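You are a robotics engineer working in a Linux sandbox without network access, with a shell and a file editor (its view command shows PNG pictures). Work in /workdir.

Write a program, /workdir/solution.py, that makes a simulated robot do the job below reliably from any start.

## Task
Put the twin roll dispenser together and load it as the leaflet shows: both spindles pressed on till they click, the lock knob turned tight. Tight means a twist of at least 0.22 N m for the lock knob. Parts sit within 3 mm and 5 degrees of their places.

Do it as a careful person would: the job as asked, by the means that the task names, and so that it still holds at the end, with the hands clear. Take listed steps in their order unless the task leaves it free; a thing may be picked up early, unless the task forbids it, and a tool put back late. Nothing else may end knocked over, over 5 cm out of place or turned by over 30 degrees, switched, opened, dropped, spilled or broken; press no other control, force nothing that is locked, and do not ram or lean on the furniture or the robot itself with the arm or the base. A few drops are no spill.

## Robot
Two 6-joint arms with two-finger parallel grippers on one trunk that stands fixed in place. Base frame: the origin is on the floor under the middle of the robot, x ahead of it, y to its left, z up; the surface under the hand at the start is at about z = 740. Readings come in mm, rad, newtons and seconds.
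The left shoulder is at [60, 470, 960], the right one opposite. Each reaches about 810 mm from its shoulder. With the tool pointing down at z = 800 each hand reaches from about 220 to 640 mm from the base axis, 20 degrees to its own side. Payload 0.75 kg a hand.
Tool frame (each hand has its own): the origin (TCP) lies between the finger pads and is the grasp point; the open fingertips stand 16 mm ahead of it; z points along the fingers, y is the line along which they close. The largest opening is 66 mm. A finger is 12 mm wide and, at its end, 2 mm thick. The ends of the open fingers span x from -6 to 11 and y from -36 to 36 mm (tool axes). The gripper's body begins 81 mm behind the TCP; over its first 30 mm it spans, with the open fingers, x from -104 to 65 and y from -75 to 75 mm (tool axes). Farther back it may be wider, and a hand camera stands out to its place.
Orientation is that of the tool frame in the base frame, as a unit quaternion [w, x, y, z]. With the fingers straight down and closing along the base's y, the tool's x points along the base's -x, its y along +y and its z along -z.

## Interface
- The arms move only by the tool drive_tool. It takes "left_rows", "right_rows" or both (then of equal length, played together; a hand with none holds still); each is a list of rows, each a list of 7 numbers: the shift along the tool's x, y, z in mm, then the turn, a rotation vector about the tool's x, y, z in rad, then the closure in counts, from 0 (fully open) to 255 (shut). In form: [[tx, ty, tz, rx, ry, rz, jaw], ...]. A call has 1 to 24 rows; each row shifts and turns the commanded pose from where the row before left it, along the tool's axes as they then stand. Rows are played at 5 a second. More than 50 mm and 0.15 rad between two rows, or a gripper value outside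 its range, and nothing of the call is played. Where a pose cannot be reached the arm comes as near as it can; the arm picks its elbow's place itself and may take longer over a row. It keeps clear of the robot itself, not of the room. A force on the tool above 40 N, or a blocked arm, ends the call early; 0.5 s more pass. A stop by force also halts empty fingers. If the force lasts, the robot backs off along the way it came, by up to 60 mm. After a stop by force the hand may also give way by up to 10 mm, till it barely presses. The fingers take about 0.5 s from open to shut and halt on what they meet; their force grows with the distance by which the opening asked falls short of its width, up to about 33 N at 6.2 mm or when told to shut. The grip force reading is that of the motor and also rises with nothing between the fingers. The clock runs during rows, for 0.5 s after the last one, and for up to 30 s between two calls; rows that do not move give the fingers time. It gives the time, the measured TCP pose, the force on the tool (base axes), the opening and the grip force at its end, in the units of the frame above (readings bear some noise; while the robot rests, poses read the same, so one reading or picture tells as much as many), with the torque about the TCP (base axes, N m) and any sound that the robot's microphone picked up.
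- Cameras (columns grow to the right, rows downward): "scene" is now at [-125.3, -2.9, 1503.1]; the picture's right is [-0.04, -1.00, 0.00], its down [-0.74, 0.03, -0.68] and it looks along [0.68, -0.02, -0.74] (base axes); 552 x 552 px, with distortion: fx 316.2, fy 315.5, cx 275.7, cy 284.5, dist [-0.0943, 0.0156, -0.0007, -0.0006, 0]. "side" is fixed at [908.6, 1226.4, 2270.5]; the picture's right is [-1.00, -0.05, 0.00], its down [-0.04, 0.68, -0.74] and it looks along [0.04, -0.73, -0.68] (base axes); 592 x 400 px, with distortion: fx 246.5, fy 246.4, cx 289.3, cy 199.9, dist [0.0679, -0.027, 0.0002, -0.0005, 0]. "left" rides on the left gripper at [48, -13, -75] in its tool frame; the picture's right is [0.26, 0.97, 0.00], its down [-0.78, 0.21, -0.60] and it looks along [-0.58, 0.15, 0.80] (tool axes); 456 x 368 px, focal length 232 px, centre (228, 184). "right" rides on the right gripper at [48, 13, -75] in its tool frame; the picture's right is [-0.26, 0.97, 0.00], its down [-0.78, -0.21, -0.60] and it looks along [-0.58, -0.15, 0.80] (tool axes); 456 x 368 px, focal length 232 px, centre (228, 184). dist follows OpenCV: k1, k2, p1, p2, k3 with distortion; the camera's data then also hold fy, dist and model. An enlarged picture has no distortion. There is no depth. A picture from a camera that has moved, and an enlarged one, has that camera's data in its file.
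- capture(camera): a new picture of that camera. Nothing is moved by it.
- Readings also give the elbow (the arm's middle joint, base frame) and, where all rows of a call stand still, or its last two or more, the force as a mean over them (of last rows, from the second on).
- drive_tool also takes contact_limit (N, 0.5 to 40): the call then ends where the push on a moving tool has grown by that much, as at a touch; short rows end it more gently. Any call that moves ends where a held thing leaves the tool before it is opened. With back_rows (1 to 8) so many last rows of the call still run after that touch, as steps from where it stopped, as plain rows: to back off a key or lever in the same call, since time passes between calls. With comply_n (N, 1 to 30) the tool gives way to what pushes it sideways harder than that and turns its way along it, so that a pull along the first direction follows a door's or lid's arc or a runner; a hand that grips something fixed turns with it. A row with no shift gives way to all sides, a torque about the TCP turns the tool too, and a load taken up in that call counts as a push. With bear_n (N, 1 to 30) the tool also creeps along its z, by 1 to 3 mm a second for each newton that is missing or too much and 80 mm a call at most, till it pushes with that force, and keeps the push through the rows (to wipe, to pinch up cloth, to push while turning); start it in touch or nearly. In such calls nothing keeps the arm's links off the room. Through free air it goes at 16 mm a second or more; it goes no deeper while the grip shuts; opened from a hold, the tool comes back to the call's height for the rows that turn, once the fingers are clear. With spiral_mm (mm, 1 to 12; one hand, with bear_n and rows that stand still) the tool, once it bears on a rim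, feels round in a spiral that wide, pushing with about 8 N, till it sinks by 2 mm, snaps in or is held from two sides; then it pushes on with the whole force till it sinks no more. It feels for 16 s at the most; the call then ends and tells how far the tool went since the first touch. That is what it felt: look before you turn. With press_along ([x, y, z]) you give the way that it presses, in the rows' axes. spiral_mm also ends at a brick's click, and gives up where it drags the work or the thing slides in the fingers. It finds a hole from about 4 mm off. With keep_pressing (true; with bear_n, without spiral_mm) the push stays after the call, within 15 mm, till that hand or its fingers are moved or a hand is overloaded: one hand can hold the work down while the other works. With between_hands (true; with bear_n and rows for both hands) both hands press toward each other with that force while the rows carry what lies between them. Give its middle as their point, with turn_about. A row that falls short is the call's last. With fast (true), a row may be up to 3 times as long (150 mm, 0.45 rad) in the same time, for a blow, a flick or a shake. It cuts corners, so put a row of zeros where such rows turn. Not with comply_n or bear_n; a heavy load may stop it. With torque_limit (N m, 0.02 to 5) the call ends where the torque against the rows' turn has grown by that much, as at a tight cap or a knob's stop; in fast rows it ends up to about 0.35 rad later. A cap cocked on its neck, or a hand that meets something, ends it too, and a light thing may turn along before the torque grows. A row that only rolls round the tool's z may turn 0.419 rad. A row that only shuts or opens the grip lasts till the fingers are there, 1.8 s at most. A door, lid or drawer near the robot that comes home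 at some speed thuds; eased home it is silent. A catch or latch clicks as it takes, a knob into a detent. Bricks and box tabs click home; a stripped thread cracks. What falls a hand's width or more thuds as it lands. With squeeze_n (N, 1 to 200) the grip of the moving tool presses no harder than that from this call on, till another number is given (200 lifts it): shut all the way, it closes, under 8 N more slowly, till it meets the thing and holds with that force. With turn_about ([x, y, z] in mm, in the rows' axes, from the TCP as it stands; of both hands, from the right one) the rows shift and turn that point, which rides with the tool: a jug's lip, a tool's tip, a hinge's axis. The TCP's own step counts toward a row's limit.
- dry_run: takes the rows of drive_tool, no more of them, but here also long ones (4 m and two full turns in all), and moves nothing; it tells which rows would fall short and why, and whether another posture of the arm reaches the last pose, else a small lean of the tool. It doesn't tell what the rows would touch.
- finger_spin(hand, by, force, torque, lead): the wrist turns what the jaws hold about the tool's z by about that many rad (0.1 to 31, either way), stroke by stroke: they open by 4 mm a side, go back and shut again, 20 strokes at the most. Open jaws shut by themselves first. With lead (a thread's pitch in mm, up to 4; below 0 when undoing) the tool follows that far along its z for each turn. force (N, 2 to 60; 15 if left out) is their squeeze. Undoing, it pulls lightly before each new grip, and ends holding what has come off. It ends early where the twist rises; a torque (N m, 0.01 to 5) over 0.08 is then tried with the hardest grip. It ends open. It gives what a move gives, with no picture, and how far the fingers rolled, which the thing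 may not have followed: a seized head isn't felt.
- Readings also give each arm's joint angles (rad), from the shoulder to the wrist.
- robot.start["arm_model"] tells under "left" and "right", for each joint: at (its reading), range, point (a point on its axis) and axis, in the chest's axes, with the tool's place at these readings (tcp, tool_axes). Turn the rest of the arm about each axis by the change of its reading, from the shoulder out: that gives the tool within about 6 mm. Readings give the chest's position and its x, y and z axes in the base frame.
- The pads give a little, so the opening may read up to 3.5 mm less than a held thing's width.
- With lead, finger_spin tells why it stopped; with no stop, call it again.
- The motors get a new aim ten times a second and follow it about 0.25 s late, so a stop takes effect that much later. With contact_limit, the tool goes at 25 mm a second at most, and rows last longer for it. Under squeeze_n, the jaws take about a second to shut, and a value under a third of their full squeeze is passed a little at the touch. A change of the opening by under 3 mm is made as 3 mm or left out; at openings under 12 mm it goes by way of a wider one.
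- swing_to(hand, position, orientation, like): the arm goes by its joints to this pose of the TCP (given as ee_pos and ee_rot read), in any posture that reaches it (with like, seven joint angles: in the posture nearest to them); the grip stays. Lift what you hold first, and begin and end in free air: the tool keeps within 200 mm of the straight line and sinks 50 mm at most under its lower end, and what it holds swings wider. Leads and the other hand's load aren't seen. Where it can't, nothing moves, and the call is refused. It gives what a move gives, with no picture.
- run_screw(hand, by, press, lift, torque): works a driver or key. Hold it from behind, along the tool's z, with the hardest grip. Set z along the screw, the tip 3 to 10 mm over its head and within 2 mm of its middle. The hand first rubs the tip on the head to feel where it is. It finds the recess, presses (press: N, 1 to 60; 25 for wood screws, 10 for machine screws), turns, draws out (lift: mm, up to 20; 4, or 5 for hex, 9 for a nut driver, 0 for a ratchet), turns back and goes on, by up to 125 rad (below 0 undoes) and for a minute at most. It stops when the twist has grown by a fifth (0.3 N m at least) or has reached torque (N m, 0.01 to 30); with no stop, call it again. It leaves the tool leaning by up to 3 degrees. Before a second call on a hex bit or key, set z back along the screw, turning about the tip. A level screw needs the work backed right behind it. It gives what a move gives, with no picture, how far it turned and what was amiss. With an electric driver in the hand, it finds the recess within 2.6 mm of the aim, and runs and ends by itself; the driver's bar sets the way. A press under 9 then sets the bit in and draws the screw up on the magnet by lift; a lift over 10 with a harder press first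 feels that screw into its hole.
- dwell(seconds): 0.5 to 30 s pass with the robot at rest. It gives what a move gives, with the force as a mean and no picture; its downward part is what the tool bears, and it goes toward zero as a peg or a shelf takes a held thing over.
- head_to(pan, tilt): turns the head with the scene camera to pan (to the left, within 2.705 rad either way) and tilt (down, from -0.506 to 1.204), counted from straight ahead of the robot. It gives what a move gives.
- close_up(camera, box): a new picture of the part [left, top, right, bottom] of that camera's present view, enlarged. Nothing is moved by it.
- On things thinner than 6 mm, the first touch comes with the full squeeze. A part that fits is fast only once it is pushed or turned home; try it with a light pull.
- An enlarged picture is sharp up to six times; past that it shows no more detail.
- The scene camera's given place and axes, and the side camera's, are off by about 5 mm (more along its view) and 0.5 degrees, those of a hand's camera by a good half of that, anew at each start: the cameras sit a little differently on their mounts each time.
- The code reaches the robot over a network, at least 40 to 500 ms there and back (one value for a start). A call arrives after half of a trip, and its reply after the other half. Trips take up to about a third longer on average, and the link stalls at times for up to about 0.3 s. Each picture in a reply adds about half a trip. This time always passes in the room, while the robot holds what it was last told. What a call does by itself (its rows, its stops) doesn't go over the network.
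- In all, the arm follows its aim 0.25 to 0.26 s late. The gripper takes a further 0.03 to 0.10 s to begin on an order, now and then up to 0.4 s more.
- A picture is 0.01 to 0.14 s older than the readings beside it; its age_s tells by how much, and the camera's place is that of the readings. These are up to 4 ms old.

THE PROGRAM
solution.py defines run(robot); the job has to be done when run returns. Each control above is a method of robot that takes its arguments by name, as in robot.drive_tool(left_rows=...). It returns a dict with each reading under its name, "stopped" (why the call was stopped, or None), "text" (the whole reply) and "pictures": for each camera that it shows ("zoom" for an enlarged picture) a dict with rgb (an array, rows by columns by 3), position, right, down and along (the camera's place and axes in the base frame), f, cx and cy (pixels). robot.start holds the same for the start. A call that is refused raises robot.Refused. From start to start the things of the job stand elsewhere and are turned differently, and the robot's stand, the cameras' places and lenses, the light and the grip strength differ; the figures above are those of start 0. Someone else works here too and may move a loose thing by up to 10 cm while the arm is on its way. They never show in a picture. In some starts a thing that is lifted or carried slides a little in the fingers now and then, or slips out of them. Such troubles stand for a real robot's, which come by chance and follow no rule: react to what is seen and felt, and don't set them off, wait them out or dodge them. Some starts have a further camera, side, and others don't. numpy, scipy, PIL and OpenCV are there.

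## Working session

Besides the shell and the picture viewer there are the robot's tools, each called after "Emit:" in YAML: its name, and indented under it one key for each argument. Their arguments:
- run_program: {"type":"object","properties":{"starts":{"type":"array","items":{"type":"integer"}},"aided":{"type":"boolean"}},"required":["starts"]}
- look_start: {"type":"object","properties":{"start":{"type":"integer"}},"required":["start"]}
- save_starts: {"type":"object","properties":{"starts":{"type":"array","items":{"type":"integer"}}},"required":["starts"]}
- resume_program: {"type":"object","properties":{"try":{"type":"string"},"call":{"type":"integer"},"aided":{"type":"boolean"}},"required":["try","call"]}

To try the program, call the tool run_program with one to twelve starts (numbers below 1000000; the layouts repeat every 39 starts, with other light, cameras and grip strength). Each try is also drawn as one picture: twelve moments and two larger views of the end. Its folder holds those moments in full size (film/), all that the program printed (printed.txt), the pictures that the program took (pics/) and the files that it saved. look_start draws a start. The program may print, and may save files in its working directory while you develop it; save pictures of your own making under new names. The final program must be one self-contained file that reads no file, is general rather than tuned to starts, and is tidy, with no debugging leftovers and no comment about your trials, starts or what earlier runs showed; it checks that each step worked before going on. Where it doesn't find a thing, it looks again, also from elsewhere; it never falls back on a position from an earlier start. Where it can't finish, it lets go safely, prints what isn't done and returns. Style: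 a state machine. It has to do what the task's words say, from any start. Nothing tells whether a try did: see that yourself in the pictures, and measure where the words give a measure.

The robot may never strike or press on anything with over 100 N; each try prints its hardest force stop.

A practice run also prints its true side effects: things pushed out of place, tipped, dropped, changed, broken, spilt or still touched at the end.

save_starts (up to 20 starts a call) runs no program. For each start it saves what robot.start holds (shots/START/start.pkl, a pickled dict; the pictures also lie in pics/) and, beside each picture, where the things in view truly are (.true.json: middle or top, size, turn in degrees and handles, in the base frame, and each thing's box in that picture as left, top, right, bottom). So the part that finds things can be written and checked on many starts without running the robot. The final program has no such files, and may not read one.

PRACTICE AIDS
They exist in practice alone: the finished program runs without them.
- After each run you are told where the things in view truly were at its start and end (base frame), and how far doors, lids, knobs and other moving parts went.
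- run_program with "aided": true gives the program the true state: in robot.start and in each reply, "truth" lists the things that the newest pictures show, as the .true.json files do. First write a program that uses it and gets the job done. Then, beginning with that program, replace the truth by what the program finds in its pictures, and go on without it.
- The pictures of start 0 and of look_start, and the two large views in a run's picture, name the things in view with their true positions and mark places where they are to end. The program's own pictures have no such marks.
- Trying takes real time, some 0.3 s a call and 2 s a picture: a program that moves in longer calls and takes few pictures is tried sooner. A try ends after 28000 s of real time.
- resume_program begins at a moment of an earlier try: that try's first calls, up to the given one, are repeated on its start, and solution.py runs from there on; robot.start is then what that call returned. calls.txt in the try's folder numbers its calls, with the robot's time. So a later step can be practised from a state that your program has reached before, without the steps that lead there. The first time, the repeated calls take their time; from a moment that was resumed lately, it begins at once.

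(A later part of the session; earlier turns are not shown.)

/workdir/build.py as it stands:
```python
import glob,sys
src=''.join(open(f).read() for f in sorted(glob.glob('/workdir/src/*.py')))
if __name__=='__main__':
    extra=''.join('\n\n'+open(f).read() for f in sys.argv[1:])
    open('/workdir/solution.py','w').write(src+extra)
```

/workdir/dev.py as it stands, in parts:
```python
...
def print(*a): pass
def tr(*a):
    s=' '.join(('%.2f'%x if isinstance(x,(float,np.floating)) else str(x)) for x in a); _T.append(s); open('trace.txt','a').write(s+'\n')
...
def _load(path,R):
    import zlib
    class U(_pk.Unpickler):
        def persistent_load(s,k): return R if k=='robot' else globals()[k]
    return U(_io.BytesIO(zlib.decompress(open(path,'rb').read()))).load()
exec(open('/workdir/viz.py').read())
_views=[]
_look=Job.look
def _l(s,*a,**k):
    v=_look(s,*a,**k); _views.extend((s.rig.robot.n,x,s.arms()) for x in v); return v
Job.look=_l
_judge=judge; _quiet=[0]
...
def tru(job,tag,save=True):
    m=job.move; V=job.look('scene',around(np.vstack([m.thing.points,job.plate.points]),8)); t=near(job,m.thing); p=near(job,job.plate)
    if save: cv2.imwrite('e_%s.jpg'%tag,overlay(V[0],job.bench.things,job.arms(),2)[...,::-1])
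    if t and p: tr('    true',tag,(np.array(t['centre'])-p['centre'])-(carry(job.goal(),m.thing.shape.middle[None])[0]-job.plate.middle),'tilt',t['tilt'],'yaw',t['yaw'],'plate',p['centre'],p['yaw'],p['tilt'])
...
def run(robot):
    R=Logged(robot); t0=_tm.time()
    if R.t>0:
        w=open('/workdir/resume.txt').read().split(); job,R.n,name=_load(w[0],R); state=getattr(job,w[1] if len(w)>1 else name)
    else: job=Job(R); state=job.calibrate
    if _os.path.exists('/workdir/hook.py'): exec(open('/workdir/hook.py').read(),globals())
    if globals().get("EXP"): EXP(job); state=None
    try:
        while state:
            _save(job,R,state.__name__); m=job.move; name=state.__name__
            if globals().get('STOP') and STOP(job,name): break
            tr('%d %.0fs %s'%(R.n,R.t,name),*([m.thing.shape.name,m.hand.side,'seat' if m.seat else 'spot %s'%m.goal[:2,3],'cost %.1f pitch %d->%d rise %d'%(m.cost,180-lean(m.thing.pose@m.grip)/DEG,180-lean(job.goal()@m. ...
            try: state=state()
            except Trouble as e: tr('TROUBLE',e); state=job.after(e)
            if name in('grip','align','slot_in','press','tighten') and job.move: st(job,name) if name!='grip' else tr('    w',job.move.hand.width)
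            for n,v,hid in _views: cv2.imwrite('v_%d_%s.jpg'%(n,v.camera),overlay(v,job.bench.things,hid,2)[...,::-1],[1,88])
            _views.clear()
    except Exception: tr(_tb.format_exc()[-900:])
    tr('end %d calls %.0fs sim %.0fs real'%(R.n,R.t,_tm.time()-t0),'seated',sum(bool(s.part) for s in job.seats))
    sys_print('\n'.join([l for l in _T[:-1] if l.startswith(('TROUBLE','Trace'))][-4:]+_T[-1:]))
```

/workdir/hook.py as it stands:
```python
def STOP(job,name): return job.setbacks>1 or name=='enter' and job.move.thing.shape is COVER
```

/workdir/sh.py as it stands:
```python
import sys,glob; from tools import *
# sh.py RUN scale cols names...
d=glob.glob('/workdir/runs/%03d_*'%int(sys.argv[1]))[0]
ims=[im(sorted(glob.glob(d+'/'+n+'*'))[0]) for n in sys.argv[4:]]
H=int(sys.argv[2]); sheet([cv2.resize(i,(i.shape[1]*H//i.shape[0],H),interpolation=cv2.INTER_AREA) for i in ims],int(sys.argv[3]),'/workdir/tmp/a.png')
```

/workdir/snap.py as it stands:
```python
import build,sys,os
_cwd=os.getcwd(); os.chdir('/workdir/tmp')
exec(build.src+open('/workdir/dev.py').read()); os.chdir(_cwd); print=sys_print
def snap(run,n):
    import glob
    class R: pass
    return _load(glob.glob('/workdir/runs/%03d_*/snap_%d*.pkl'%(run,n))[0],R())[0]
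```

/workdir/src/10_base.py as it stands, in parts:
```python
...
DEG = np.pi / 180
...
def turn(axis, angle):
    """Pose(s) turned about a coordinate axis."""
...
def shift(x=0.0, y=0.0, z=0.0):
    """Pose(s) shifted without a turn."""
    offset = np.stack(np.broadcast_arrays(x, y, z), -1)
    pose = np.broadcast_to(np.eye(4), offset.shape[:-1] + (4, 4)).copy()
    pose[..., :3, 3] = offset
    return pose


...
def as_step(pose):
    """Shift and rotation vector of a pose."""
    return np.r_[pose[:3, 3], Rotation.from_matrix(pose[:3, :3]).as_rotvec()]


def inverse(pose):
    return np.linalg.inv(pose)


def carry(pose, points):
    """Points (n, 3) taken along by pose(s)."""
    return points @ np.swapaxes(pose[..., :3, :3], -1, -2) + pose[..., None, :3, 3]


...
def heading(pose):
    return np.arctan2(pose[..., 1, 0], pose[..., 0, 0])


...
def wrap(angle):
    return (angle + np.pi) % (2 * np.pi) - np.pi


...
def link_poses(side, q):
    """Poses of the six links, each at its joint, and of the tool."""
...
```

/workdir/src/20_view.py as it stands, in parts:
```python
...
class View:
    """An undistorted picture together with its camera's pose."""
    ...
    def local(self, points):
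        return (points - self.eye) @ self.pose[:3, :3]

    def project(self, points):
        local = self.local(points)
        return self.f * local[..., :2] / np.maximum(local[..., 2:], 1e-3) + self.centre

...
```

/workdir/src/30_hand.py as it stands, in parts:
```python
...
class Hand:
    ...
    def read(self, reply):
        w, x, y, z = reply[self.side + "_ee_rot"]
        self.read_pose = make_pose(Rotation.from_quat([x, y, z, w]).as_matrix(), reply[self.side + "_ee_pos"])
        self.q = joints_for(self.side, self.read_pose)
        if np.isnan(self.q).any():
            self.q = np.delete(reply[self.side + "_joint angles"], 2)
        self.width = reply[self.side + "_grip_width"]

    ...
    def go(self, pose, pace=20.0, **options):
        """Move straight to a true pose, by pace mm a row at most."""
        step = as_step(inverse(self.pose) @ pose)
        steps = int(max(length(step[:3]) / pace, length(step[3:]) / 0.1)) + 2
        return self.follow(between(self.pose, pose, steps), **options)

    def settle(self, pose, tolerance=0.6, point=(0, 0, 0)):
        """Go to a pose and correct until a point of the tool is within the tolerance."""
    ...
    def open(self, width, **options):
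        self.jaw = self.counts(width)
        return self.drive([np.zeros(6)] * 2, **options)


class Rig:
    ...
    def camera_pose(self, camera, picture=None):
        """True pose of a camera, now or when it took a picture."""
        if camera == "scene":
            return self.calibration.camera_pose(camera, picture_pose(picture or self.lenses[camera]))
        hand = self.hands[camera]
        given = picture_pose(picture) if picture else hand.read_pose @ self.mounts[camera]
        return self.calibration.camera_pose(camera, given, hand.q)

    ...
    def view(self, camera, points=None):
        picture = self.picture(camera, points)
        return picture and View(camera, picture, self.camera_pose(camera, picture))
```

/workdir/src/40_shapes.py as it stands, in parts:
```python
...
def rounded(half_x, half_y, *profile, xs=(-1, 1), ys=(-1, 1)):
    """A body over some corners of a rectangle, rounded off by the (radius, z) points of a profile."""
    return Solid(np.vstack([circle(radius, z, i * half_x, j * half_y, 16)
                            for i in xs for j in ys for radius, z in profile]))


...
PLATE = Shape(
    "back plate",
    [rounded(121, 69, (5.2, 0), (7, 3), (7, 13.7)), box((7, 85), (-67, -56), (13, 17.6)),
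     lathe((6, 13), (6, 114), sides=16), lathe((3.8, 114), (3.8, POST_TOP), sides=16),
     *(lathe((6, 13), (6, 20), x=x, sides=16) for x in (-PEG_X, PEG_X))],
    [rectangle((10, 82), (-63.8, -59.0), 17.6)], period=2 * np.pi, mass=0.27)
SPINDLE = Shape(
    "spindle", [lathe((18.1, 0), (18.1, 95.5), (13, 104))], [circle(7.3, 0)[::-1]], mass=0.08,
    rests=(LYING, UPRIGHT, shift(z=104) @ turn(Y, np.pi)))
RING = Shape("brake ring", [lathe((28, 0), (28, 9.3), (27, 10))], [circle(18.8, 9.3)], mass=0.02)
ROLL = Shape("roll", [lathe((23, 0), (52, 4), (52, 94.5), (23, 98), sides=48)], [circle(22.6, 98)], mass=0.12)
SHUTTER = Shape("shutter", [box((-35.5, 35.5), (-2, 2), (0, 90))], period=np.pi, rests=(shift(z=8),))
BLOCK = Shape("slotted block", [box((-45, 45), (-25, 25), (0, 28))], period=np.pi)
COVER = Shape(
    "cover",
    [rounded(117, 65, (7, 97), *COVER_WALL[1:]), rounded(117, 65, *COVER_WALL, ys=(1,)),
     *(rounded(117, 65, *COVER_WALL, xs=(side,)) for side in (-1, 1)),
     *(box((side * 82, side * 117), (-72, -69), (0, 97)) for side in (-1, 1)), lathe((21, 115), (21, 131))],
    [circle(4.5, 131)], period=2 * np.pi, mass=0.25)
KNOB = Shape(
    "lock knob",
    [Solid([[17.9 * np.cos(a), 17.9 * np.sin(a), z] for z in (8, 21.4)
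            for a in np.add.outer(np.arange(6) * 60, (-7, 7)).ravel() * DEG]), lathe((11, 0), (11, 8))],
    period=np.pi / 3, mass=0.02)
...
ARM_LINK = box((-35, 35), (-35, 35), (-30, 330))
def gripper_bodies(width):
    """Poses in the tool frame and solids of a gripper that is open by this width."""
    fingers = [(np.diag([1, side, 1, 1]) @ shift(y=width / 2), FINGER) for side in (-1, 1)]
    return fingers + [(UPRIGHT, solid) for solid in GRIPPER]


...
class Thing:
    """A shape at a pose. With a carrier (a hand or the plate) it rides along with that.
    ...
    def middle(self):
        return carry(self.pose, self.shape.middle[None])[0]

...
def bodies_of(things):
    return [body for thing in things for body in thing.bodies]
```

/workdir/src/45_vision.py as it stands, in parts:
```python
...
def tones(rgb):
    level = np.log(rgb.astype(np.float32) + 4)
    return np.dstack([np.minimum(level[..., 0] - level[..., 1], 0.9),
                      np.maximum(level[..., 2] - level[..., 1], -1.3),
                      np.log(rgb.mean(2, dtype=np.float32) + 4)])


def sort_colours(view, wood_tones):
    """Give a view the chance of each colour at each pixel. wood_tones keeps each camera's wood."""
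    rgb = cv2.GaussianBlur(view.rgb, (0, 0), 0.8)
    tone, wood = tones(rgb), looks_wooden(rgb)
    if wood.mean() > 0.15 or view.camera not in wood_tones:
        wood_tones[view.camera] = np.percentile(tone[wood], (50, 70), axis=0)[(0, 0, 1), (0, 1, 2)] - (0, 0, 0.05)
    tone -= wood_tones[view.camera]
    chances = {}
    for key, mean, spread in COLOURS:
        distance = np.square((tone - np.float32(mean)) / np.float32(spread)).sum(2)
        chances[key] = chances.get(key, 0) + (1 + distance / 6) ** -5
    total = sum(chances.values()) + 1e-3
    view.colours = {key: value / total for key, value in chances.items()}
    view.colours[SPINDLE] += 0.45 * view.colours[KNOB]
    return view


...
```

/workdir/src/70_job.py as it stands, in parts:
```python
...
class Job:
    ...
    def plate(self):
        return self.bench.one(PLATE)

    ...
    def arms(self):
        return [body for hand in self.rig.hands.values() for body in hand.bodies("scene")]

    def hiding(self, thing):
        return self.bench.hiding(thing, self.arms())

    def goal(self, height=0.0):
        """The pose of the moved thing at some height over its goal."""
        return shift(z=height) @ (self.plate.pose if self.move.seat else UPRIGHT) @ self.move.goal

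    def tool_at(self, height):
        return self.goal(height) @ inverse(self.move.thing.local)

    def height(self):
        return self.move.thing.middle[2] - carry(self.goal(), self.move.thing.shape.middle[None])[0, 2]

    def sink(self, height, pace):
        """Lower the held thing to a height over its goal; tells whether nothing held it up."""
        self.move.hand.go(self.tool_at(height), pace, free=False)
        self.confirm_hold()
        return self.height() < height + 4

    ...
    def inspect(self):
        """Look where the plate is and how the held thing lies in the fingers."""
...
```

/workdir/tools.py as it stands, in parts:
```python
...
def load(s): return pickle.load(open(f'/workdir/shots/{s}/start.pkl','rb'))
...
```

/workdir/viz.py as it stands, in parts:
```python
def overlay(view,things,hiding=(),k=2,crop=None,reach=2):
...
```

```bash
cd /workdir && cat runs/032_start12/trace.txt | cut -c1-200; python3 sh.py 32 400 3 $(cd runs/032_start12; ls v_* | tail -6)
```

```text
345 570s slot_in
    slot_in rel [ 0.8 -0.8  8.6] [-0.1 -0.1 -0.3] F [4.52, 9.31, -2.5] w 2.90
349 579s lower
    sink -1 True rel [ 0.5 -0.5  0.2] [-0.2 -0.   0. ] F [-0.63, 0.35, 6.7] w 2.90
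350 580s release
352 583s survey
   fit back plate ['s'] 0.64 [3.1  3.03 0.  ] [0.   0.   0.18]
359 594s check
   fit back plate ['s'] 0.78 [0.2  0.06 0.  ] [ 0.    0.   -0.06]
   fit shutter ['s'] 0.89 [ 3.06 -4.12 -7.47] [-0.39 -1.03 -0.15]
360 594s choose
360 594s approach cover right seat cost 0.0 pitch 0->0 rise 0
   fit cover ['r'] 0.88 [ 0.   -0.64  0.  ] [ 0.   0.  -0.2]
363 607s grip
    w 41.30
368 615s transport
369 620s align
   fit back plate ['r', 's'] 0.79 [ 0.2  -0.07  0.  ] [ 0.    0.   -0.04]
   fit cover ['r', 's'] 0.97 [0.24 0.6  0.47] [-0.14 -0.18 -0.1 ]
   fit back plate ['r', 's'] 0.77 [ 0.08 -0.05  0.  ] [ 0.    0.   -0.02]
   fit cover ['r', 's'] 0.96 [ 0.14 -0.09 -0.04] [ 0.01 -0.01  0.  ]
    align rel [ -0.6   0.4 146.3] [0.2 0.2 0.1] F [6.88, 8.95, -0.38] w 41.30
end 379 calls 631s sim 79s real seated 7
```

View /workdir/tmp/a.png

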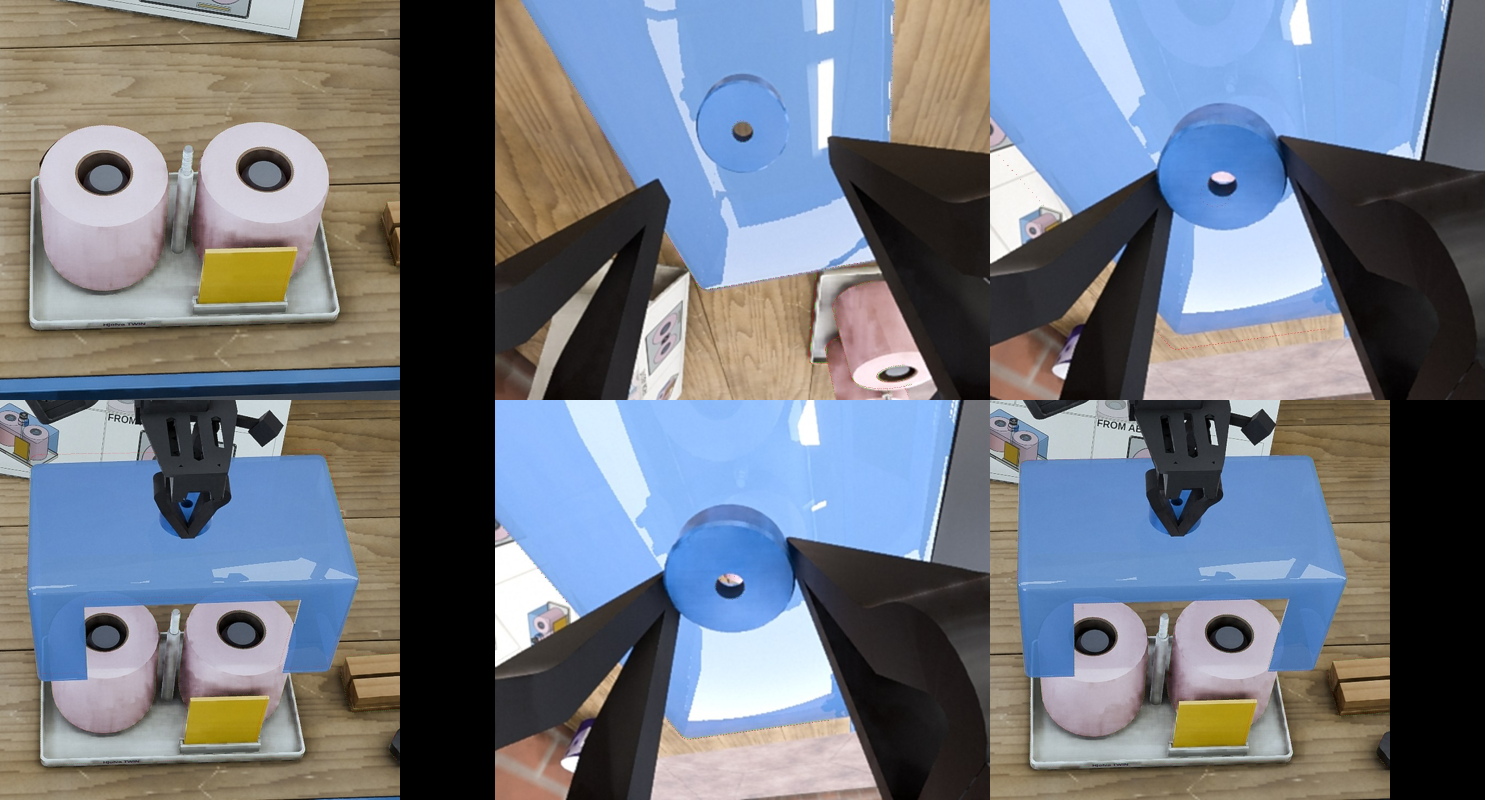

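```bash
cd /workdir && cat > e.py <<'E'
from snap import *
import json,glob
def pic(run,k):
    f=sorted(glob.glob('/workdir/runs/%03d_*/pics/*.png'%run))[k]; d=json.load(open(f[:-4]+'.json')); d['rgb']=cv2.imread(f)[...,::-1].copy(); return d
J=snap(32,379); print(J.plate.middle,J.move.thing.middle,[ (t.shape.name,t.middle) for t in J.bench.things if t.shape in(KNOB,BLOCK)], snap(32,363).move.thing.middle)
J=snap(32,360)
p=pic(32,-6); v=sort_colours(View('scene',p,J.rig.camera_pose('scene',p)),J.wood_tones); print(v.f,v.size)
A=overlay(v,[J.plate],J.bench.hiding(J.plate,[]),4,crop=30)
print(A.shape); cv2.imwrite('tmp/a.png',A[-520:,:1500,::-1])
E
python3 e.py
```

```text
[364.16 -87.8  811.5 ] [364.32 -87.48 955.79] [('slotted block', array([ 366.84, -318.05,  754.  ])), ('lock knob', array([ 288.95, -316.32,  750.7 ]))] [ 513.86 -461.62  805.5 ]
1407.4 [552 552]
(1082, 1766, 3)
```

View /workdir/tmp/a.png

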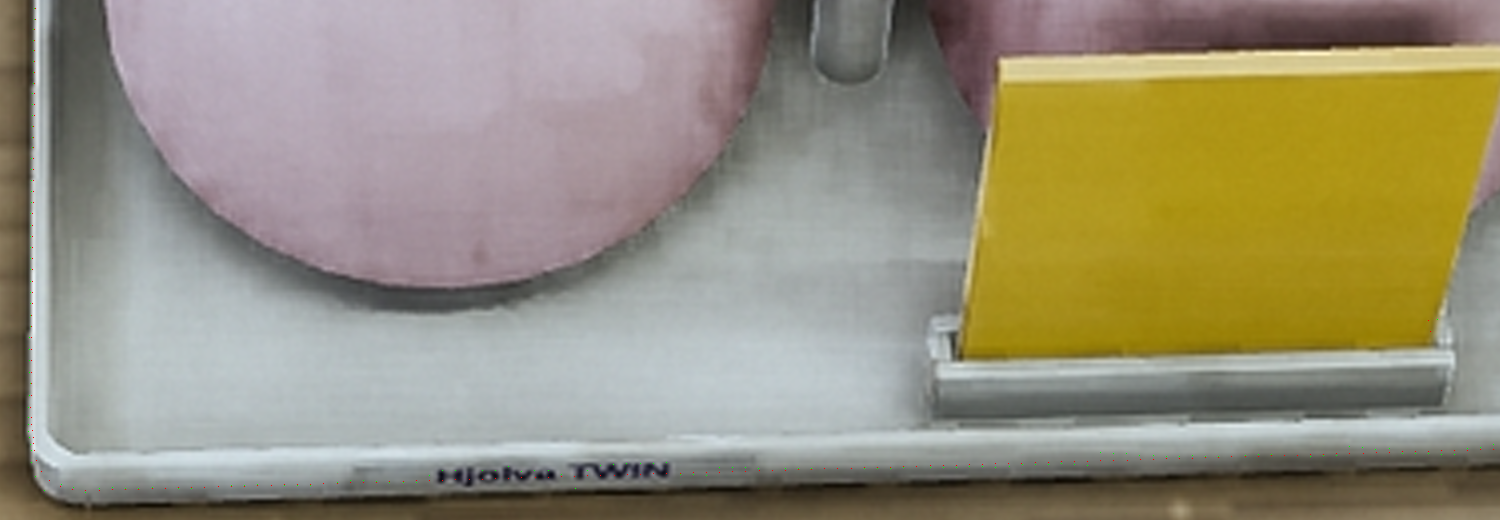

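```bash
cd /workdir && df -h . | tail -1; du -sh runs; sed -n '57,72p' runs/019_start12/calls.txt | cut -c1-100; ls runs/019_start12/pics | head -6; ls runs/019_start12/pics/*.png | wc -l; grep -c "close_up\|capture" runs/019_start12/calls.txt; wc -l runs/019_start12/calls.txt
```

```text
/dev/vda        252G  2.4G   79G   3% /
799M	runs
57 68.8 s close_up
58 69.0 s close_up
59 75.3 s drive_tool
60 77.5 s drive_tool
61 77.7 s close_up
62 79.3 s drive_tool
63 81.3 s drive_tool
64 82.8 s drive_tool
65 84.0 s drive_tool
66 89.7 s drive_tool
67 93.5 s drive_tool
68 93.7 s close_up
69 93.9 s close_up
70 95.8 s drive_tool
71 96.0 s close_up
72 96.2 s close_up
071_zoom.json
071_zoom.png
075_zoom.json
075_zoom.png
084_zoom.json
084_zoom.png
46
79
221 runs/019_start12/calls.txt
```

```bash
cd /workdir && python3 - <<'E'
p='src/45_vision.py'; s=open(p).read()
s=s.replace("    view.colours[SPINDLE] += 0.45","    view.colours[PLATE] += 0.8 * view.colours[SPINDLE]\n    view.colours[SPINDLE] += 0.45")
open(p,'w').write(s)
p='dev.py'; s=open(p).read()
s=s.replace("    v=_look(s,*a,**k); _views.extend((s.rig.robot.n,x,s.arms()) for x in v); return v",'''    v=_look(s,*a,**k); R=s.rig.robot
    for x in v:
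        cv2.imwrite('v_%d_%s.jpg'%(R.n,x.camera),overlay(x,s.bench.things,s.arms(),2)[...,::-1],[1,88])
        _pk.dump(dict(camera=x.camera,png=cv2.imencode('.png',x.rgb)[1],pose=x.pose,f=x.f,centre=x.centre,tones=dict(s.wood_tones),truth=R.truth,state=_state[0],
            hands={k:(h.q,h.width,h.pose) for k,h in s.rig.hands.items()},things=[(t.shape.name,t.pose,getattr(t.carrier,'side',t.carrier is not None),t is (s.move and s.move.thing)) for t in s.bench.things]),open('look_%03d.pkl'%R.n,'wb'))
    return v''')
s=s.replace("_views=[]\n","_state=['']\n")
s=s.replace("; name=state.__name__\n","; name=_state[0]=state.__name__\n")
a=s.index("            for n,v,hid in _views:"); b=s.index("    except Exception: tr(")
s=s[:a]+s[b:]
open(p,'w').write(s)
open('snap.py','a').write('''
import glob,pickle
SH={s.name:s for s in (PLATE,SPINDLE,RING,ROLL,SHUTTER,BLOCK,COVER,KNOB)}
def looks(run): return sorted(glob.glob('/workdir/runs/%03d_*/look_*.pkl'%run))
def look(f):
    d=pickle.load(open(f,'rb')); v=View(d['camera'],dict(rgb=cv2.imdecode(d['png'],1),f=d['f'],cx=d['centre'][0]+.5,cy=d['centre'][1]+.5),d['pose'])
    d['view']=sort_colours(v,d['tones']); d['T']=[Thing(SH[t[0]],t[1]) for t in d['things']]; d['n']=int(f[-7:-4])
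    d['moved']=next((T for T,t in zip(d['T'],d['things']) if t[3]),None)
    d['arms']=[(P@p,s) for q,w,P in d['hands'].values() for p,s in gripper_bodies(w)]+[(l,ARM_LINK) for k,(q,w,P) in d['hands'].items() for l in link_poses(k,q)[1:3]]
    d['hide']=lambda t:d['arms']+bodies_of(o for o in d['T'] if o is not t)
    return d
''')
E
cat > e.py <<'E'
from snap import *
import json
def pics(run,first):
    d=glob.glob('/workdir/runs/%03d_*'%run)[0]; C=[int(l.split()[0]) for l in open(d+'/calls.txt') if ('close_up' in l or 'capture' in l) and int(l.split()[0])>first]
    return dict(zip(C,sorted(glob.glob(d+'/pics/*.png'))))
def load(f):
    d=json.load(open(f[:-4]+'.json')); d['rgb']=cv2.imread(f)[...,::-1].copy(); return d
sets=[]
for run,first,ns in ((19,58,(67,99,135,201)),(20,221,(229,)),(27,243,(275,)),(28,315,(331,)),(32,345,(369,))):
    P=pics(run,first)
    for n in ns:
        J=snap(run,'%d_al'%n) if 0 else _load(glob.glob('/workdir/runs/%03d_*/snap_%d_align.pkl'%(run,n))[0],None)[0]
        V=[sort_colours(View(c,load(P[n+i+1]),J.rig.camera_pose(c,load(P[n+i+1]))),J.wood_tones) for i,c in enumerate((J.move.hand.side,'scene'))]
        sets.append((J,V,J.hiding(J.plate)))
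def shape(zt,rb,zb,r=7):
    S=list(PLATE.solids); S[0]=rounded(121,69,(rb,0),(r,zb),(r,zt)); return S
for par in ((13.7,5.2,3),(13.7,7,1),(12,7,1),(12,6,1),(13,6,1),(14,6,1),(14,5,2)):
    PLATE.solids=shape(*par); out=[]
    for J,V,H in sets:
        r=[]
        for vs in (V,V[:1],V[1:]):
            t=Thing(PLATE,J.plate.pose); s=_judge(t,vs,H); r.append((s or 0,t.middle[0]))
        out.append('%.2f %+.1f %+.1f'%(r[0][0],r[1][1]-r[0][1],r[2][1]-r[0][1]))
    print(par,' | '.join(out),'%.1f'%r[0][1])
E
python3 e.py
```

```text
Traceback (most recent call last):
  File "/workdir/e.py", line 12, in <module>
    J=snap(run,'%d_al'%n) if 0 else _load(glob.glob('/workdir/runs/%03d_*/snap_%d_align.pkl'%(run,n))[0],None)[0]
                                    ^^^^^
NameError: name '_load' is not defined. Did you mean: 'load'?
```

```bash
cd /workdir && echo "__all__=[k for k in globals() if not k.startswith('__')]" >> snap.py && python3 e.py
```

```text
(13.7, 5.2, 3) 0.56 +5.9 +0.0 | 0.11 +1.7 +9.3 | 0.10 -13.0 +5.2 | 0.33 -4.8 -0.1 | 0.42 +3.2 -0.6 | 0.68 -1.3 +0.0 | 0.87 -0.0 +0.0 | 0.86 +2.5 +0.0 361.4
(13.7, 7, 1) 0.56 +5.9 +0.0 | 0.11 +1.0 +8.9 | 0.12 -10.2 +6.0 | 0.33 -4.8 +0.1 | 0.42 +3.8 -0.5 | 0.68 -1.3 -0.0 | 0.75 -0.6 +1.2 | 0.80 +0.7 +0.0 363.2
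(12, 7, 1) 0.59 +4.0 +0.0 | 0.11 -0.3 +8.3 | 0.10 -10.2 +9.0 | 0.33 -5.7 +0.9 | 0.43 +4.3 -0.5 | 0.68 -1.4 +0.0 | 0.71 -0.7 +1.1 | 0.80 +0.7 +0.0 363.2
(12, 6, 1) 0.59 +4.0 +0.0 | 0.11 +0.4 +8.4 | 0.10 -11.5 +9.0 | 0.32 -5.4 +1.2 | 0.43 +4.2 -0.5 | 0.69 -1.3 -0.0 | 0.75 -0.5 +0.5 | 0.79 +1.3 +0.0 362.6
(13, 6, 1) 0.58 +4.6 +0.0 | 0.11 +1.8 +8.9 | 0.10 -11.3 +6.3 | 0.33 -5.1 -1.2 | 0.42 +4.1 -0.5 | 0.68 -1.3 -0.0 | 0.80 -0.5 +0.5 | 0.78 +1.3 +0.0 362.6
(14, 6, 1) 0.55 +6.1 +0.0 | 0.11 +1.6 +9.0 | 0.12 -11.3 +5.8 | 0.28 -3.4 -1.3 | 0.42 +3.6 -0.5 | 0.68 -1.7 -0.0 | 0.81 -0.5 +0.3 | 0.77 +1.3 +0.0 362.6
(14, 5, 2) 0.55 +6.1 +0.0 | 0.11 +1.9 +9.2 | 0.10 -12.9 +5.2 | 0.27 -3.5 -1.2 | 0.41 +3.5 -0.6 | 0.69 -1.4 -0.0 | 0.86 -0.3 +0.1 | 0.83 +1.9 +0.0 362.0
```

```bash
cd /workdir && cat > hook.py <<'E'
def EXP(job):
    m=job.move; h=m.hand; th=m.thing; G=m.goal.copy()
    def rel(): 
        r=inverse(job.plate.pose)@th.pose; return carry(r,np.array([[0,0,112.]]))[0]-[0,0,116], wrap(heading(r))/DEG
    job.inspect(); h.settle(job.tool_at(120),1.2); job.sink(100,6); job.sink(70,10); job.sink(42,10); job.inspect(); tru(job,'a')
    for dx,dy in [(0,0),(1.5,0),(-1.5,0),(0,1.5),(0,-1.5),(3,0),(0,3)]:
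        m.goal=shift(dx,dy)@G
        h.settle(job.tool_at(34),.7,th.local[:3,3]); job.sink(24,2); a=rel(); job.sink(18,2); b=rel()
        tr('P',dx,dy,*a,'|',*b,job.rig.robot.last['right_mean force'])
        h.go(job.tool_at(36),5,free=False)
    m.goal=G; job.inspect(); tru(job,'z')
E
./rs 32 379 enter
```

```text
/workdir/runs/032_start12/snap_379_enter.pkl enter
```

Emit:
resume_program:
  try: "032_start12"
  call: 379
  aided: true

```text
start 12: the program ran to its end; ended at 724 s after 60 calls; force stops 0; side effects: dp cover is still touched; picture: runs/033_start12/film.png
truly, at the start (base frame, mm): back plate middle [494.0, -78.0, 811.0], turned -89.0 degrees; dispenser cover middle [511.0, -462.0, 805.0], turned -79.0 degrees; shutter middle [364.0, -320.0, 793.0], turned -88.0 degrees; brake ring middle [288.0, 151.0, 745.0], turned -76.0 degrees; pink toilet roll middle [447.0, 161.0, 789.0], turned 165.0 degrees; brake ring middle [338.0, -5.0, 745.0], turned 23.0 degrees; pink toilet roll middle [401.0, 340.0, 789.0], turned 94.0 degrees; lock knob middle [287.0, -318.0, 751.0], turned -95.0 degrees; roll spindle middle [332.0, -136.0, 758.0], turned 168.0 degrees; roll spindle middle [582.0, 329.0, 758.0], turned -162.0 degrees; slotted block middle [364.0, -320.0, 754.0], turned -88.0 degrees
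truly, at the end (base frame, mm): back plate middle [359.0, -90.0, 811.0], turned -90.0 degrees; dispenser cover middle [365.0, -89.0, 846.0], turned -90.0 degrees; shutter middle [297.0, -135.0, 789.0], turned -90.0 degrees; pink toilet roll middle [362.0, -26.0, 803.0], turned 124.0 degrees; pink toilet roll middle [361.0, -153.0, 803.0], turned 18.0 degrees; lock knob middle [287.0, -318.0, 751.0], turned -95.0 degrees; slotted block middle [363.0, -320.0, 754.0], turned -87.0 degrees; dispenser leaflet middle [758.0, -55.0, 873.0], turned -105.0 degrees
end 439 calls 723s sim 107s real seated 7
```

```bash
cd /workdir && grep -v "sink [12]" runs/033_start12/trace.txt | cut -c1-200
```

```text
   fit back plate ['r', 's'] 0.75 [-2.7  0.1  0. ] [ 0.  0. -0.]
   fit cover ['r', 's'] 0.96 [-0.03 -0.14  0.15] [-0.05  0.04  0.01]
    sink 70 True rel [-0.2  0.2 69. ] [ 0.  -0.1 -0.2] F [0.99, 1.18, 0.07] w 41.30
    sink 42 True rel [-0.5  0.8 41.3] [ 0.2 -0.1  0. ] F [1.0, 1.16, -0.59] w 41.30
   fit back plate ['r', 's'] 0.85 [2.33 0.19 0.  ] [ 0.    0.   -0.04]
   fit cover ['r', 's'] 0.97 [-0.52  0.32 -0.09] [-0.15  0.09  0.03]
    true a [ 0.  1. 41.] tilt 0 yaw -90.00 plate [359.0, -90.0, 811.0] -90.00 0
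P 0 0 [-0.    0.   25.55] 0.18 | [ 0.03 -0.41 18.95] 0.08 [1.16, 1.18, -0.29]
P 1.50 0 [ 2.26  1.17 24.7 ] -0.14 | [ 2.57  0.94 19.5 ] -0.22 [0.21, 1.22, 0.4]
P -1.50 0 [-0.17 -1.08 22.72] -0.12 | [-0.47 -0.93 17.25] -0.19 [0.95, 0.77, -0.46]
P 0 1.50 [-0.62  1.15 24.42] -0.13 | [-2.44 -0.12 18.85] 0.37 [0.6, 1.12, -0.06]
P 0 -1.50 [-0.07 -0.25 25.01] 0.09 | [ 0.68 -0.84 18.61] 0.01 [0.69, 1.4, -0.24]
P 3 0 [ 3.61 -0.64 23.53] 0.06 | [ 2.86 -0.9  18.13] 0.08 [0.89, 1.09, 0.18]
P 0 3 [ 0.49  2.39 21.55] 0.02 | [-1.12  1.2  19.05] 0.13 [-0.35, 1.07, 1.46]
   fit back plate ['r', 's'] 0.74 [-1.13  0.72  0.  ] [0.   0.   0.81]
   fit cover ['r', 's'] 0.97 [0.25 0.11 0.61] [ 0.01 -0.04  0.02]
    true z [ 6.  1. 37.] tilt 0 yaw -90.00 plate [359.0, -90.0, 811.0] -90.00 0
end 439 calls 723s sim 107s real seated 7
```

```bash
cd /workdir && cat > e.py <<'E'
from snap import *
L=[look(f) for f in looks(33)]; rows=[]
for d in L:
    if d['camera']!='scene' : continue
    v=d['view']; P=next(t for t in L[2]['T'] if t.shape is PLATE)
    u=v.project(carry(P.pose,np.array([[-60,-76,0.]])))[0]; x,y=u.astype(int)
    if d['n'] in (L[1]['n'],L[3]['n']):
        T=tones(cv2.GaussianBlur(v.rgb,(0,0),.8))-d['tones']['scene']; print(d['n'],u,v.f)
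        for k in range(-9,5): print(k,v.rgb[y+k,x-5:x+6].mean(0).round(),T[y+k,x-5:x+6].mean(0),'%.2f'%v.colours[PLATE][y+k,x-5:x+6].mean())
        A=overlay(v,[P],d['hide'](P),4)[4*y-100:4*y+60,4*x-400:4*x+900]; rows.append(A)
cv2.imwrite('tmp/a.png',np.vstack([r[:,:min(q.shape[1] for q in rows)] for r in rows])[...,::-1])
E
python3 e.py
```

```text
381 [151.65 509.27] 1193.1
-9 [165. 173. 173.] [-0.17  0.25  0.31] 0.92
-8 [145. 151. 152.] [-0.16  0.26  0.18] 0.86
-7 [120. 124. 130.] [-0.15  0.3  -0.02] 0.70
-6 [77. 78. 89.] [-0.14  0.35 -0.29] 0.57
-5 [66. 67. 78.] [-0.13  0.37 -0.41] 0.45
-4 [86. 87. 94.] [-0.13  0.31 -0.27] 0.51
-3 [123. 124. 123.] [-0.12  0.25 -0.16] 0.41
-2 [95. 94. 87.] [-0.1   0.17 -0.37] 0.12
-1 [34. 28. 16.] [-0.03  0.02 -0.82] 0.00
0 [73. 64. 47.] [ 0.01 -0.07 -0.78] 0.00
1 [76. 65. 45.] [ 0.03 -0.09 -0.67] 0.00
2 [78. 66. 45.] [ 0.04 -0.1  -0.64] 0.00
3 [77. 65. 44.] [ 0.04 -0.1  -0.63] 0.00
4 [82. 69. 47.] [ 0.04 -0.09 -0.56] 0.00
387 [154.98 462.85] 1347.4
-9 [147. 152. 148.] [-0.14  0.21  0.12] 0.72
-8 [118. 120. 117.] [-0.13  0.22 -0.08] 0.49
-7 [94. 94. 96.] [-0.11  0.26 -0.31] 0.30
-6 [71. 69. 78.] [-0.1   0.31 -0.5 ] 0.15
-5 [70. 69. 78.] [-0.1   0.32 -0.49] 0.18
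-4 [ 95.  96. 101.] [-0.11  0.28 -0.31] 0.31
-3 [111. 112. 112.] [-0.11  0.23 -0.17] 0.35
-2 [126. 126. 123.] [-0.1   0.19 -0.26] 0.22
-1 [41. 39. 31.] [-0.06  0.08 -0.79] 0.00
0 [34. 27. 14.] [ 0.03 -0.12 -1.14] 0.00
1 [72. 62. 43.] [ 0.05 -0.13 -0.87] 0.00
2 [79. 68. 46.] [ 0.04 -0.13 -0.7 ] 0.00
3 [81. 68. 46.] [ 0.06 -0.13 -0.67] 0.00
4 [82. 68. 46.] [ 0.07 -0.13 -0.65] 0.00
```

```bash
cd /workdir && cat > hook.py <<'E'
def EXP(job):
    m=job.move; h=m.hand; th=m.thing; G=m.goal.copy()
    def rel(): 
        r=inverse(job.plate.pose)@th.pose; return (r[:3,3]-[0,0,4]).round(1), (as_step(r)[3:]/DEG).round(1)
    job.inspect(); h.settle(job.tool_at(120),1.2); job.sink(100,6); job.sink(70,10); job.sink(42,10)
    for dx,dy,da in [(0,0,0),(2.5,0,0),(-2.5,0,0),(0,2.5,0),(0,-2.5,0),(0,0,1.5),(5,0,0),(0,-5,0)]:
        m.goal=shift(dx,dy)@G@turn(Z,da*DEG); tr('P',dx,dy,da)
        h.settle(job.tool_at(34),.9,th.local[:3,3])
        for z in (20,12,5,-2):
            ok=job.sink(z,3); tr('     ',z,*rel(),job.rig.robot.last['right_mean force'])
            if not ok: break
        tru(job,'z',0); h.go(shift(z=36-job.height())@h.pose,5,free=False)
E
./rs 32 379 enter
```

```text
/workdir/runs/032_start12/snap_379_enter.pkl enter
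```

Emit:
resume_program:
  try: "032_start12"
  call: 379
  aided: true

```text
start 12: the program ran to its end; ended at 752 s after 73 calls; force stops 0; side effects: dp cover is still touched; picture: runs/034_start12/film.png
truly, at the start (base frame, mm): back plate middle [494.0, -78.0, 811.0], turned -89.0 degrees; dispenser cover middle [511.0, -462.0, 805.0], turned -79.0 degrees; shutter middle [364.0, -320.0, 793.0], turned -88.0 degrees; brake ring middle [288.0, 151.0, 745.0], turned -76.0 degrees; pink toilet roll middle [447.0, 161.0, 789.0], turned 165.0 degrees; brake ring middle [338.0, -5.0, 745.0], turned 23.0 degrees; pink toilet roll middle [401.0, 340.0, 789.0], turned 94.0 degrees; lock knob middle [287.0, -318.0, 751.0], turned -95.0 degrees; roll spindle middle [332.0, -136.0, 758.0], turned 168.0 degrees; roll spindle middle [582.0, 329.0, 758.0], turned -162.0 degrees; slotted block middle [364.0, -320.0, 754.0], turned -88.0 degrees
truly, at the end (base frame, mm): back plate middle [358.0, -92.0, 811.0], turned -90.0 degrees; dispenser cover middle [357.0, -92.0, 850.0], turned -90.0 degrees; shutter middle [296.0, -138.0, 789.0], turned -90.0 degrees; pink toilet roll middle [360.0, -30.0, 803.0], turned 124.0 degrees; pink toilet roll middle [359.0, -155.0, 803.0], turned 18.0 degrees; lock knob middle [287.0, -318.0, 751.0], turned -95.0 degrees; slotted block middle [363.0, -320.0, 754.0], turned -87.0 degrees; dispenser leaflet middle [758.0, -55.0, 873.0], turned -105.0 degrees
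end 452 calls 752s sim 167s real seated 7
```

```bash
cd /workdir && grep -v "sink" runs/034_start12/trace.txt | cut -c1-200
```

```text
   fit back plate ['r', 's'] 0.75 [-2.67  0.12  0.  ] [0.   0.   0.05]
   fit cover ['r', 's'] 0.96 [-0.02 -0.12  0.15] [-0.05  0.03  0.02]
P 0 0 0
      20 [-0.2 -0.5 20.3] [-0.1  0.2  0. ] [0.59, 0.88, -0.38]
      12 [ 0.2 -0.8 12.4] [-0.1  0.1 -0.1] [0.82, 1.28, 0.16]
      5 [ 0.9 -0.1  4.8] [-0.1  0.1 -0.3] [0.86, 1.17, 0.18]
      -2 [-0.2  0.9  0.1] [ 0.1  0.3 -0.3] [-0.17, 0.09, 4.66]
    true z [1. 0. 1.] tilt 0 yaw -90.00 plate [359.0, -90.0, 811.0] -90.00 0
P 2.50 0 0
      20 [ 3.1  0.2 20.1] [ 0.2 -0.   0.1] [0.72, 0.5, -0.63]
      12 [ 1.5  0.2 13.3] [0.3 0.  0.2] [0.79, 1.54, 0.24]
      5 [ 0.6 -0.4  6.6] [ 0.1  0.3 -0.3] [1.42, 1.68, 0.27]
      -2 [ 1.2 -0.5 -0. ] [ 0.2  0.2 -0.3] [0.8, -0.03, 4.28]
    true z [-1.   1.5  0. ] tilt 0 yaw -90.00 plate [359.0, -90.0, 811.0] -90.00 0
P -2.50 0 0
      20 [-2.7 -0.6 20. ] [-0.  -0.2 -0.1] [1.22, 1.01, -0.36]
      12 [-2.3  0.5 12.6] [-0.  -0.1  0.1] [0.55, 0.45, 0.17]
      5 [-2.4  0.5  6. ] [0.2 0.  0. ] [0.52, 0.67, 0.02]
      -2 [-2.4  0.8  0.1] [ 0.2  0.  -0.1] [0.19, -0.14, 4.9]
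    true z [-0.  -1.5  1. ] tilt 0 yaw -90.00 plate [359.0, -88.0, 811.0] -90.00 0
P 0 2.50 0
      20 [-0.8  3.8 19.9] [ 0.1  0.2 -0.1] [0.77, 1.23, -0.29]
      12 [-1.9  1.3 12.3] [-0.2 -0.1  0.1] [-0.13, 0.55, 0.2]
      5 [-2.6  1.2  5.5] [-0.2  0.1  0. ] [0.34, 0.97, 0.04]
      -2 [-2.8  2.1  0. ] [ 0.   0.  -0.2] [-0.39, 1.65, 7.91]
    true z [-1.5  0.   1. ] tilt 0 yaw -90.00 plate [360.0, -87.0, 811.0] -90.00 0
P 0 -2.50 0
      20 [-0.5 -3.  20.4] [-0.1  0.1 -0.2] [0.02, -0.17, 0.85]
      12 [-2.4  0.5 16.1] [ 0.4  0.4 -0.2] [2.83, 2.19, 2.88]
    true z [ 1.5 -0.  17. ] tilt 1 yaw -90.00 plate [360.0, -87.0, 811.0] -90.00 0
P 0 0 1.50
      20 [ 0.9 -0.2 17.8] [-0.1 -0.1  1.3] [1.18, 1.7, -0.99]
      12 [-0.9  0.4 12.1] [0.1 0.3 1.3] [1.67, 1.77, -0.13]
      5 [-1.4  1.5  9.8] [0.2 0.4 1.3] [0.45, 1.01, 10.7]
    true z [ 0.  0. 10.] tilt 0 yaw -88.00 plate [360.0, -89.0, 811.0] -90.00 0
P 5 0 0
      20 [ 3.7  0.5 20.4] [ 0.   0.2 -0. ] [0.68, 2.0, 1.21]
      12 [ 2.6 -0.5 12. ] [0.  0.2 0. ] [1.17, 2.55, 0.05]
      5 [1.7 0.1 6.4] [ 0.2  0.2 -0. ] [1.18, 3.29, 2.01]
      -2 [ 2.   1.  -0.2] [ 0.3  0.3 -0.1] [0.55, 1.77, 6.5]
    true z [0.01 5.   0.  ] tilt 0 yaw -90.00 plate [359.0, -92.0, 811.0] -90.00 0
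P 0 -5 0
      20 [ 0.1 -3.5 20.5] [0.1 0.2 0.1] [0.6, 1.26, -0.09]
      12 [ 1.4 -1.1 11.7] [ 0.2  0.3 -0.3] [1.86, 0.95, -0.05]
      5 [ 2.4 -1.   4.9] [ 0.2  0.  -0.2] [1.16, -0.15, -0.72]
      -2 [ 1.  -1.3  0.1] [ 0.   0.2 -0.3] [0.62, -1.5, 2.81]
    true z [4.   0.99 1.  ] tilt 0 yaw -90.00 plate [358.0, -92.0, 811.0] -90.00 0
end 452 calls 752s sim 167s real seated 7
```

```bash
cd /workdir; ls; wc -l src/*; cat build.py; cat rs; cat hook.py
```

```text
an1.py
an10.py
an11.py
an12.py
an13.py
an14.py
an15.py
an16.py
an17.py
an18.py
an2.py
an3.py
an4.py
an5.py
an6.py
an7.py
an8.py
an9.py
build.py
dev.py
e.py
e2.py
exp_base.py
hook.py
lay.py
pics
resume.txt
rs
runs
sh.py
shots
simplan.py
snap.py
solution.py
sp.sh
src
start0
t1.py
tmp
tools.py
viz.py
  159 src/10_base.py
  145 src/20_view.py
   66 src/25_calib.py
  206 src/30_hand.py
  179 src/40_shapes.py
  248 src/45_vision.py
  185 src/50_bench.py
  357 src/60_plan.py
  347 src/70_job.py
 1892 total
import glob,sys
src=''.join(open(f).read() for f in sorted(glob.glob('/workdir/src/*.py')))
if __name__=='__main__':
    extra=''.join('\n\n'+open(f).read() for f in sys.argv[1:])
    open('/workdir/solution.py','w').write(src+extra)
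#!/bin/bash
# rs RUN CALL STATE : set the resume point
cd /workdir; f=$(ls runs/$(printf %03d $1)_*/snap_$2_$3.pkl 2>/dev/null | head -1); [ -z "$f" ] && f=$(ls runs/$(printf %03d $1)_*/snap_$2[._]*pkl | head -1); echo "/workdir/$f $3" > resume.txt; cat resume.txt; python3 build.py dev.py
def EXP(job):
    m=job.move; h=m.hand; th=m.thing; G=m.goal.copy()
    def rel(): 
        r=inverse(job.plate.pose)@th.pose; return (r[:3,3]-[0,0,4]).round(1), (as_step(r)[3:]/DEG).round(1)
    job.inspect(); h.settle(job.tool_at(120),1.2); job.sink(100,6); job.sink(70,10); job.sink(42,10)
    for dx,dy,da in [(0,0,0),(2.5,0,0),(-2.5,0,0),(0,2.5,0),(0,-2.5,0),(0,0,1.5),(5,0,0),(0,-5,0)]:
        m.goal=shift(dx,dy)@G@turn(Z,da*DEG); tr('P',dx,dy,da)
        h.settle(job.tool_at(34),.9,th.local[:3,3])
        for z in (20,12,5,-2):
            ok=job.sink(z,3); tr('     ',z,*rel(),job.rig.robot.last['right_mean force'])
            if not ok: break
        tru(job,'z',0); h.go(shift(z=36-job.height())@h.pose,5,free=False)
```

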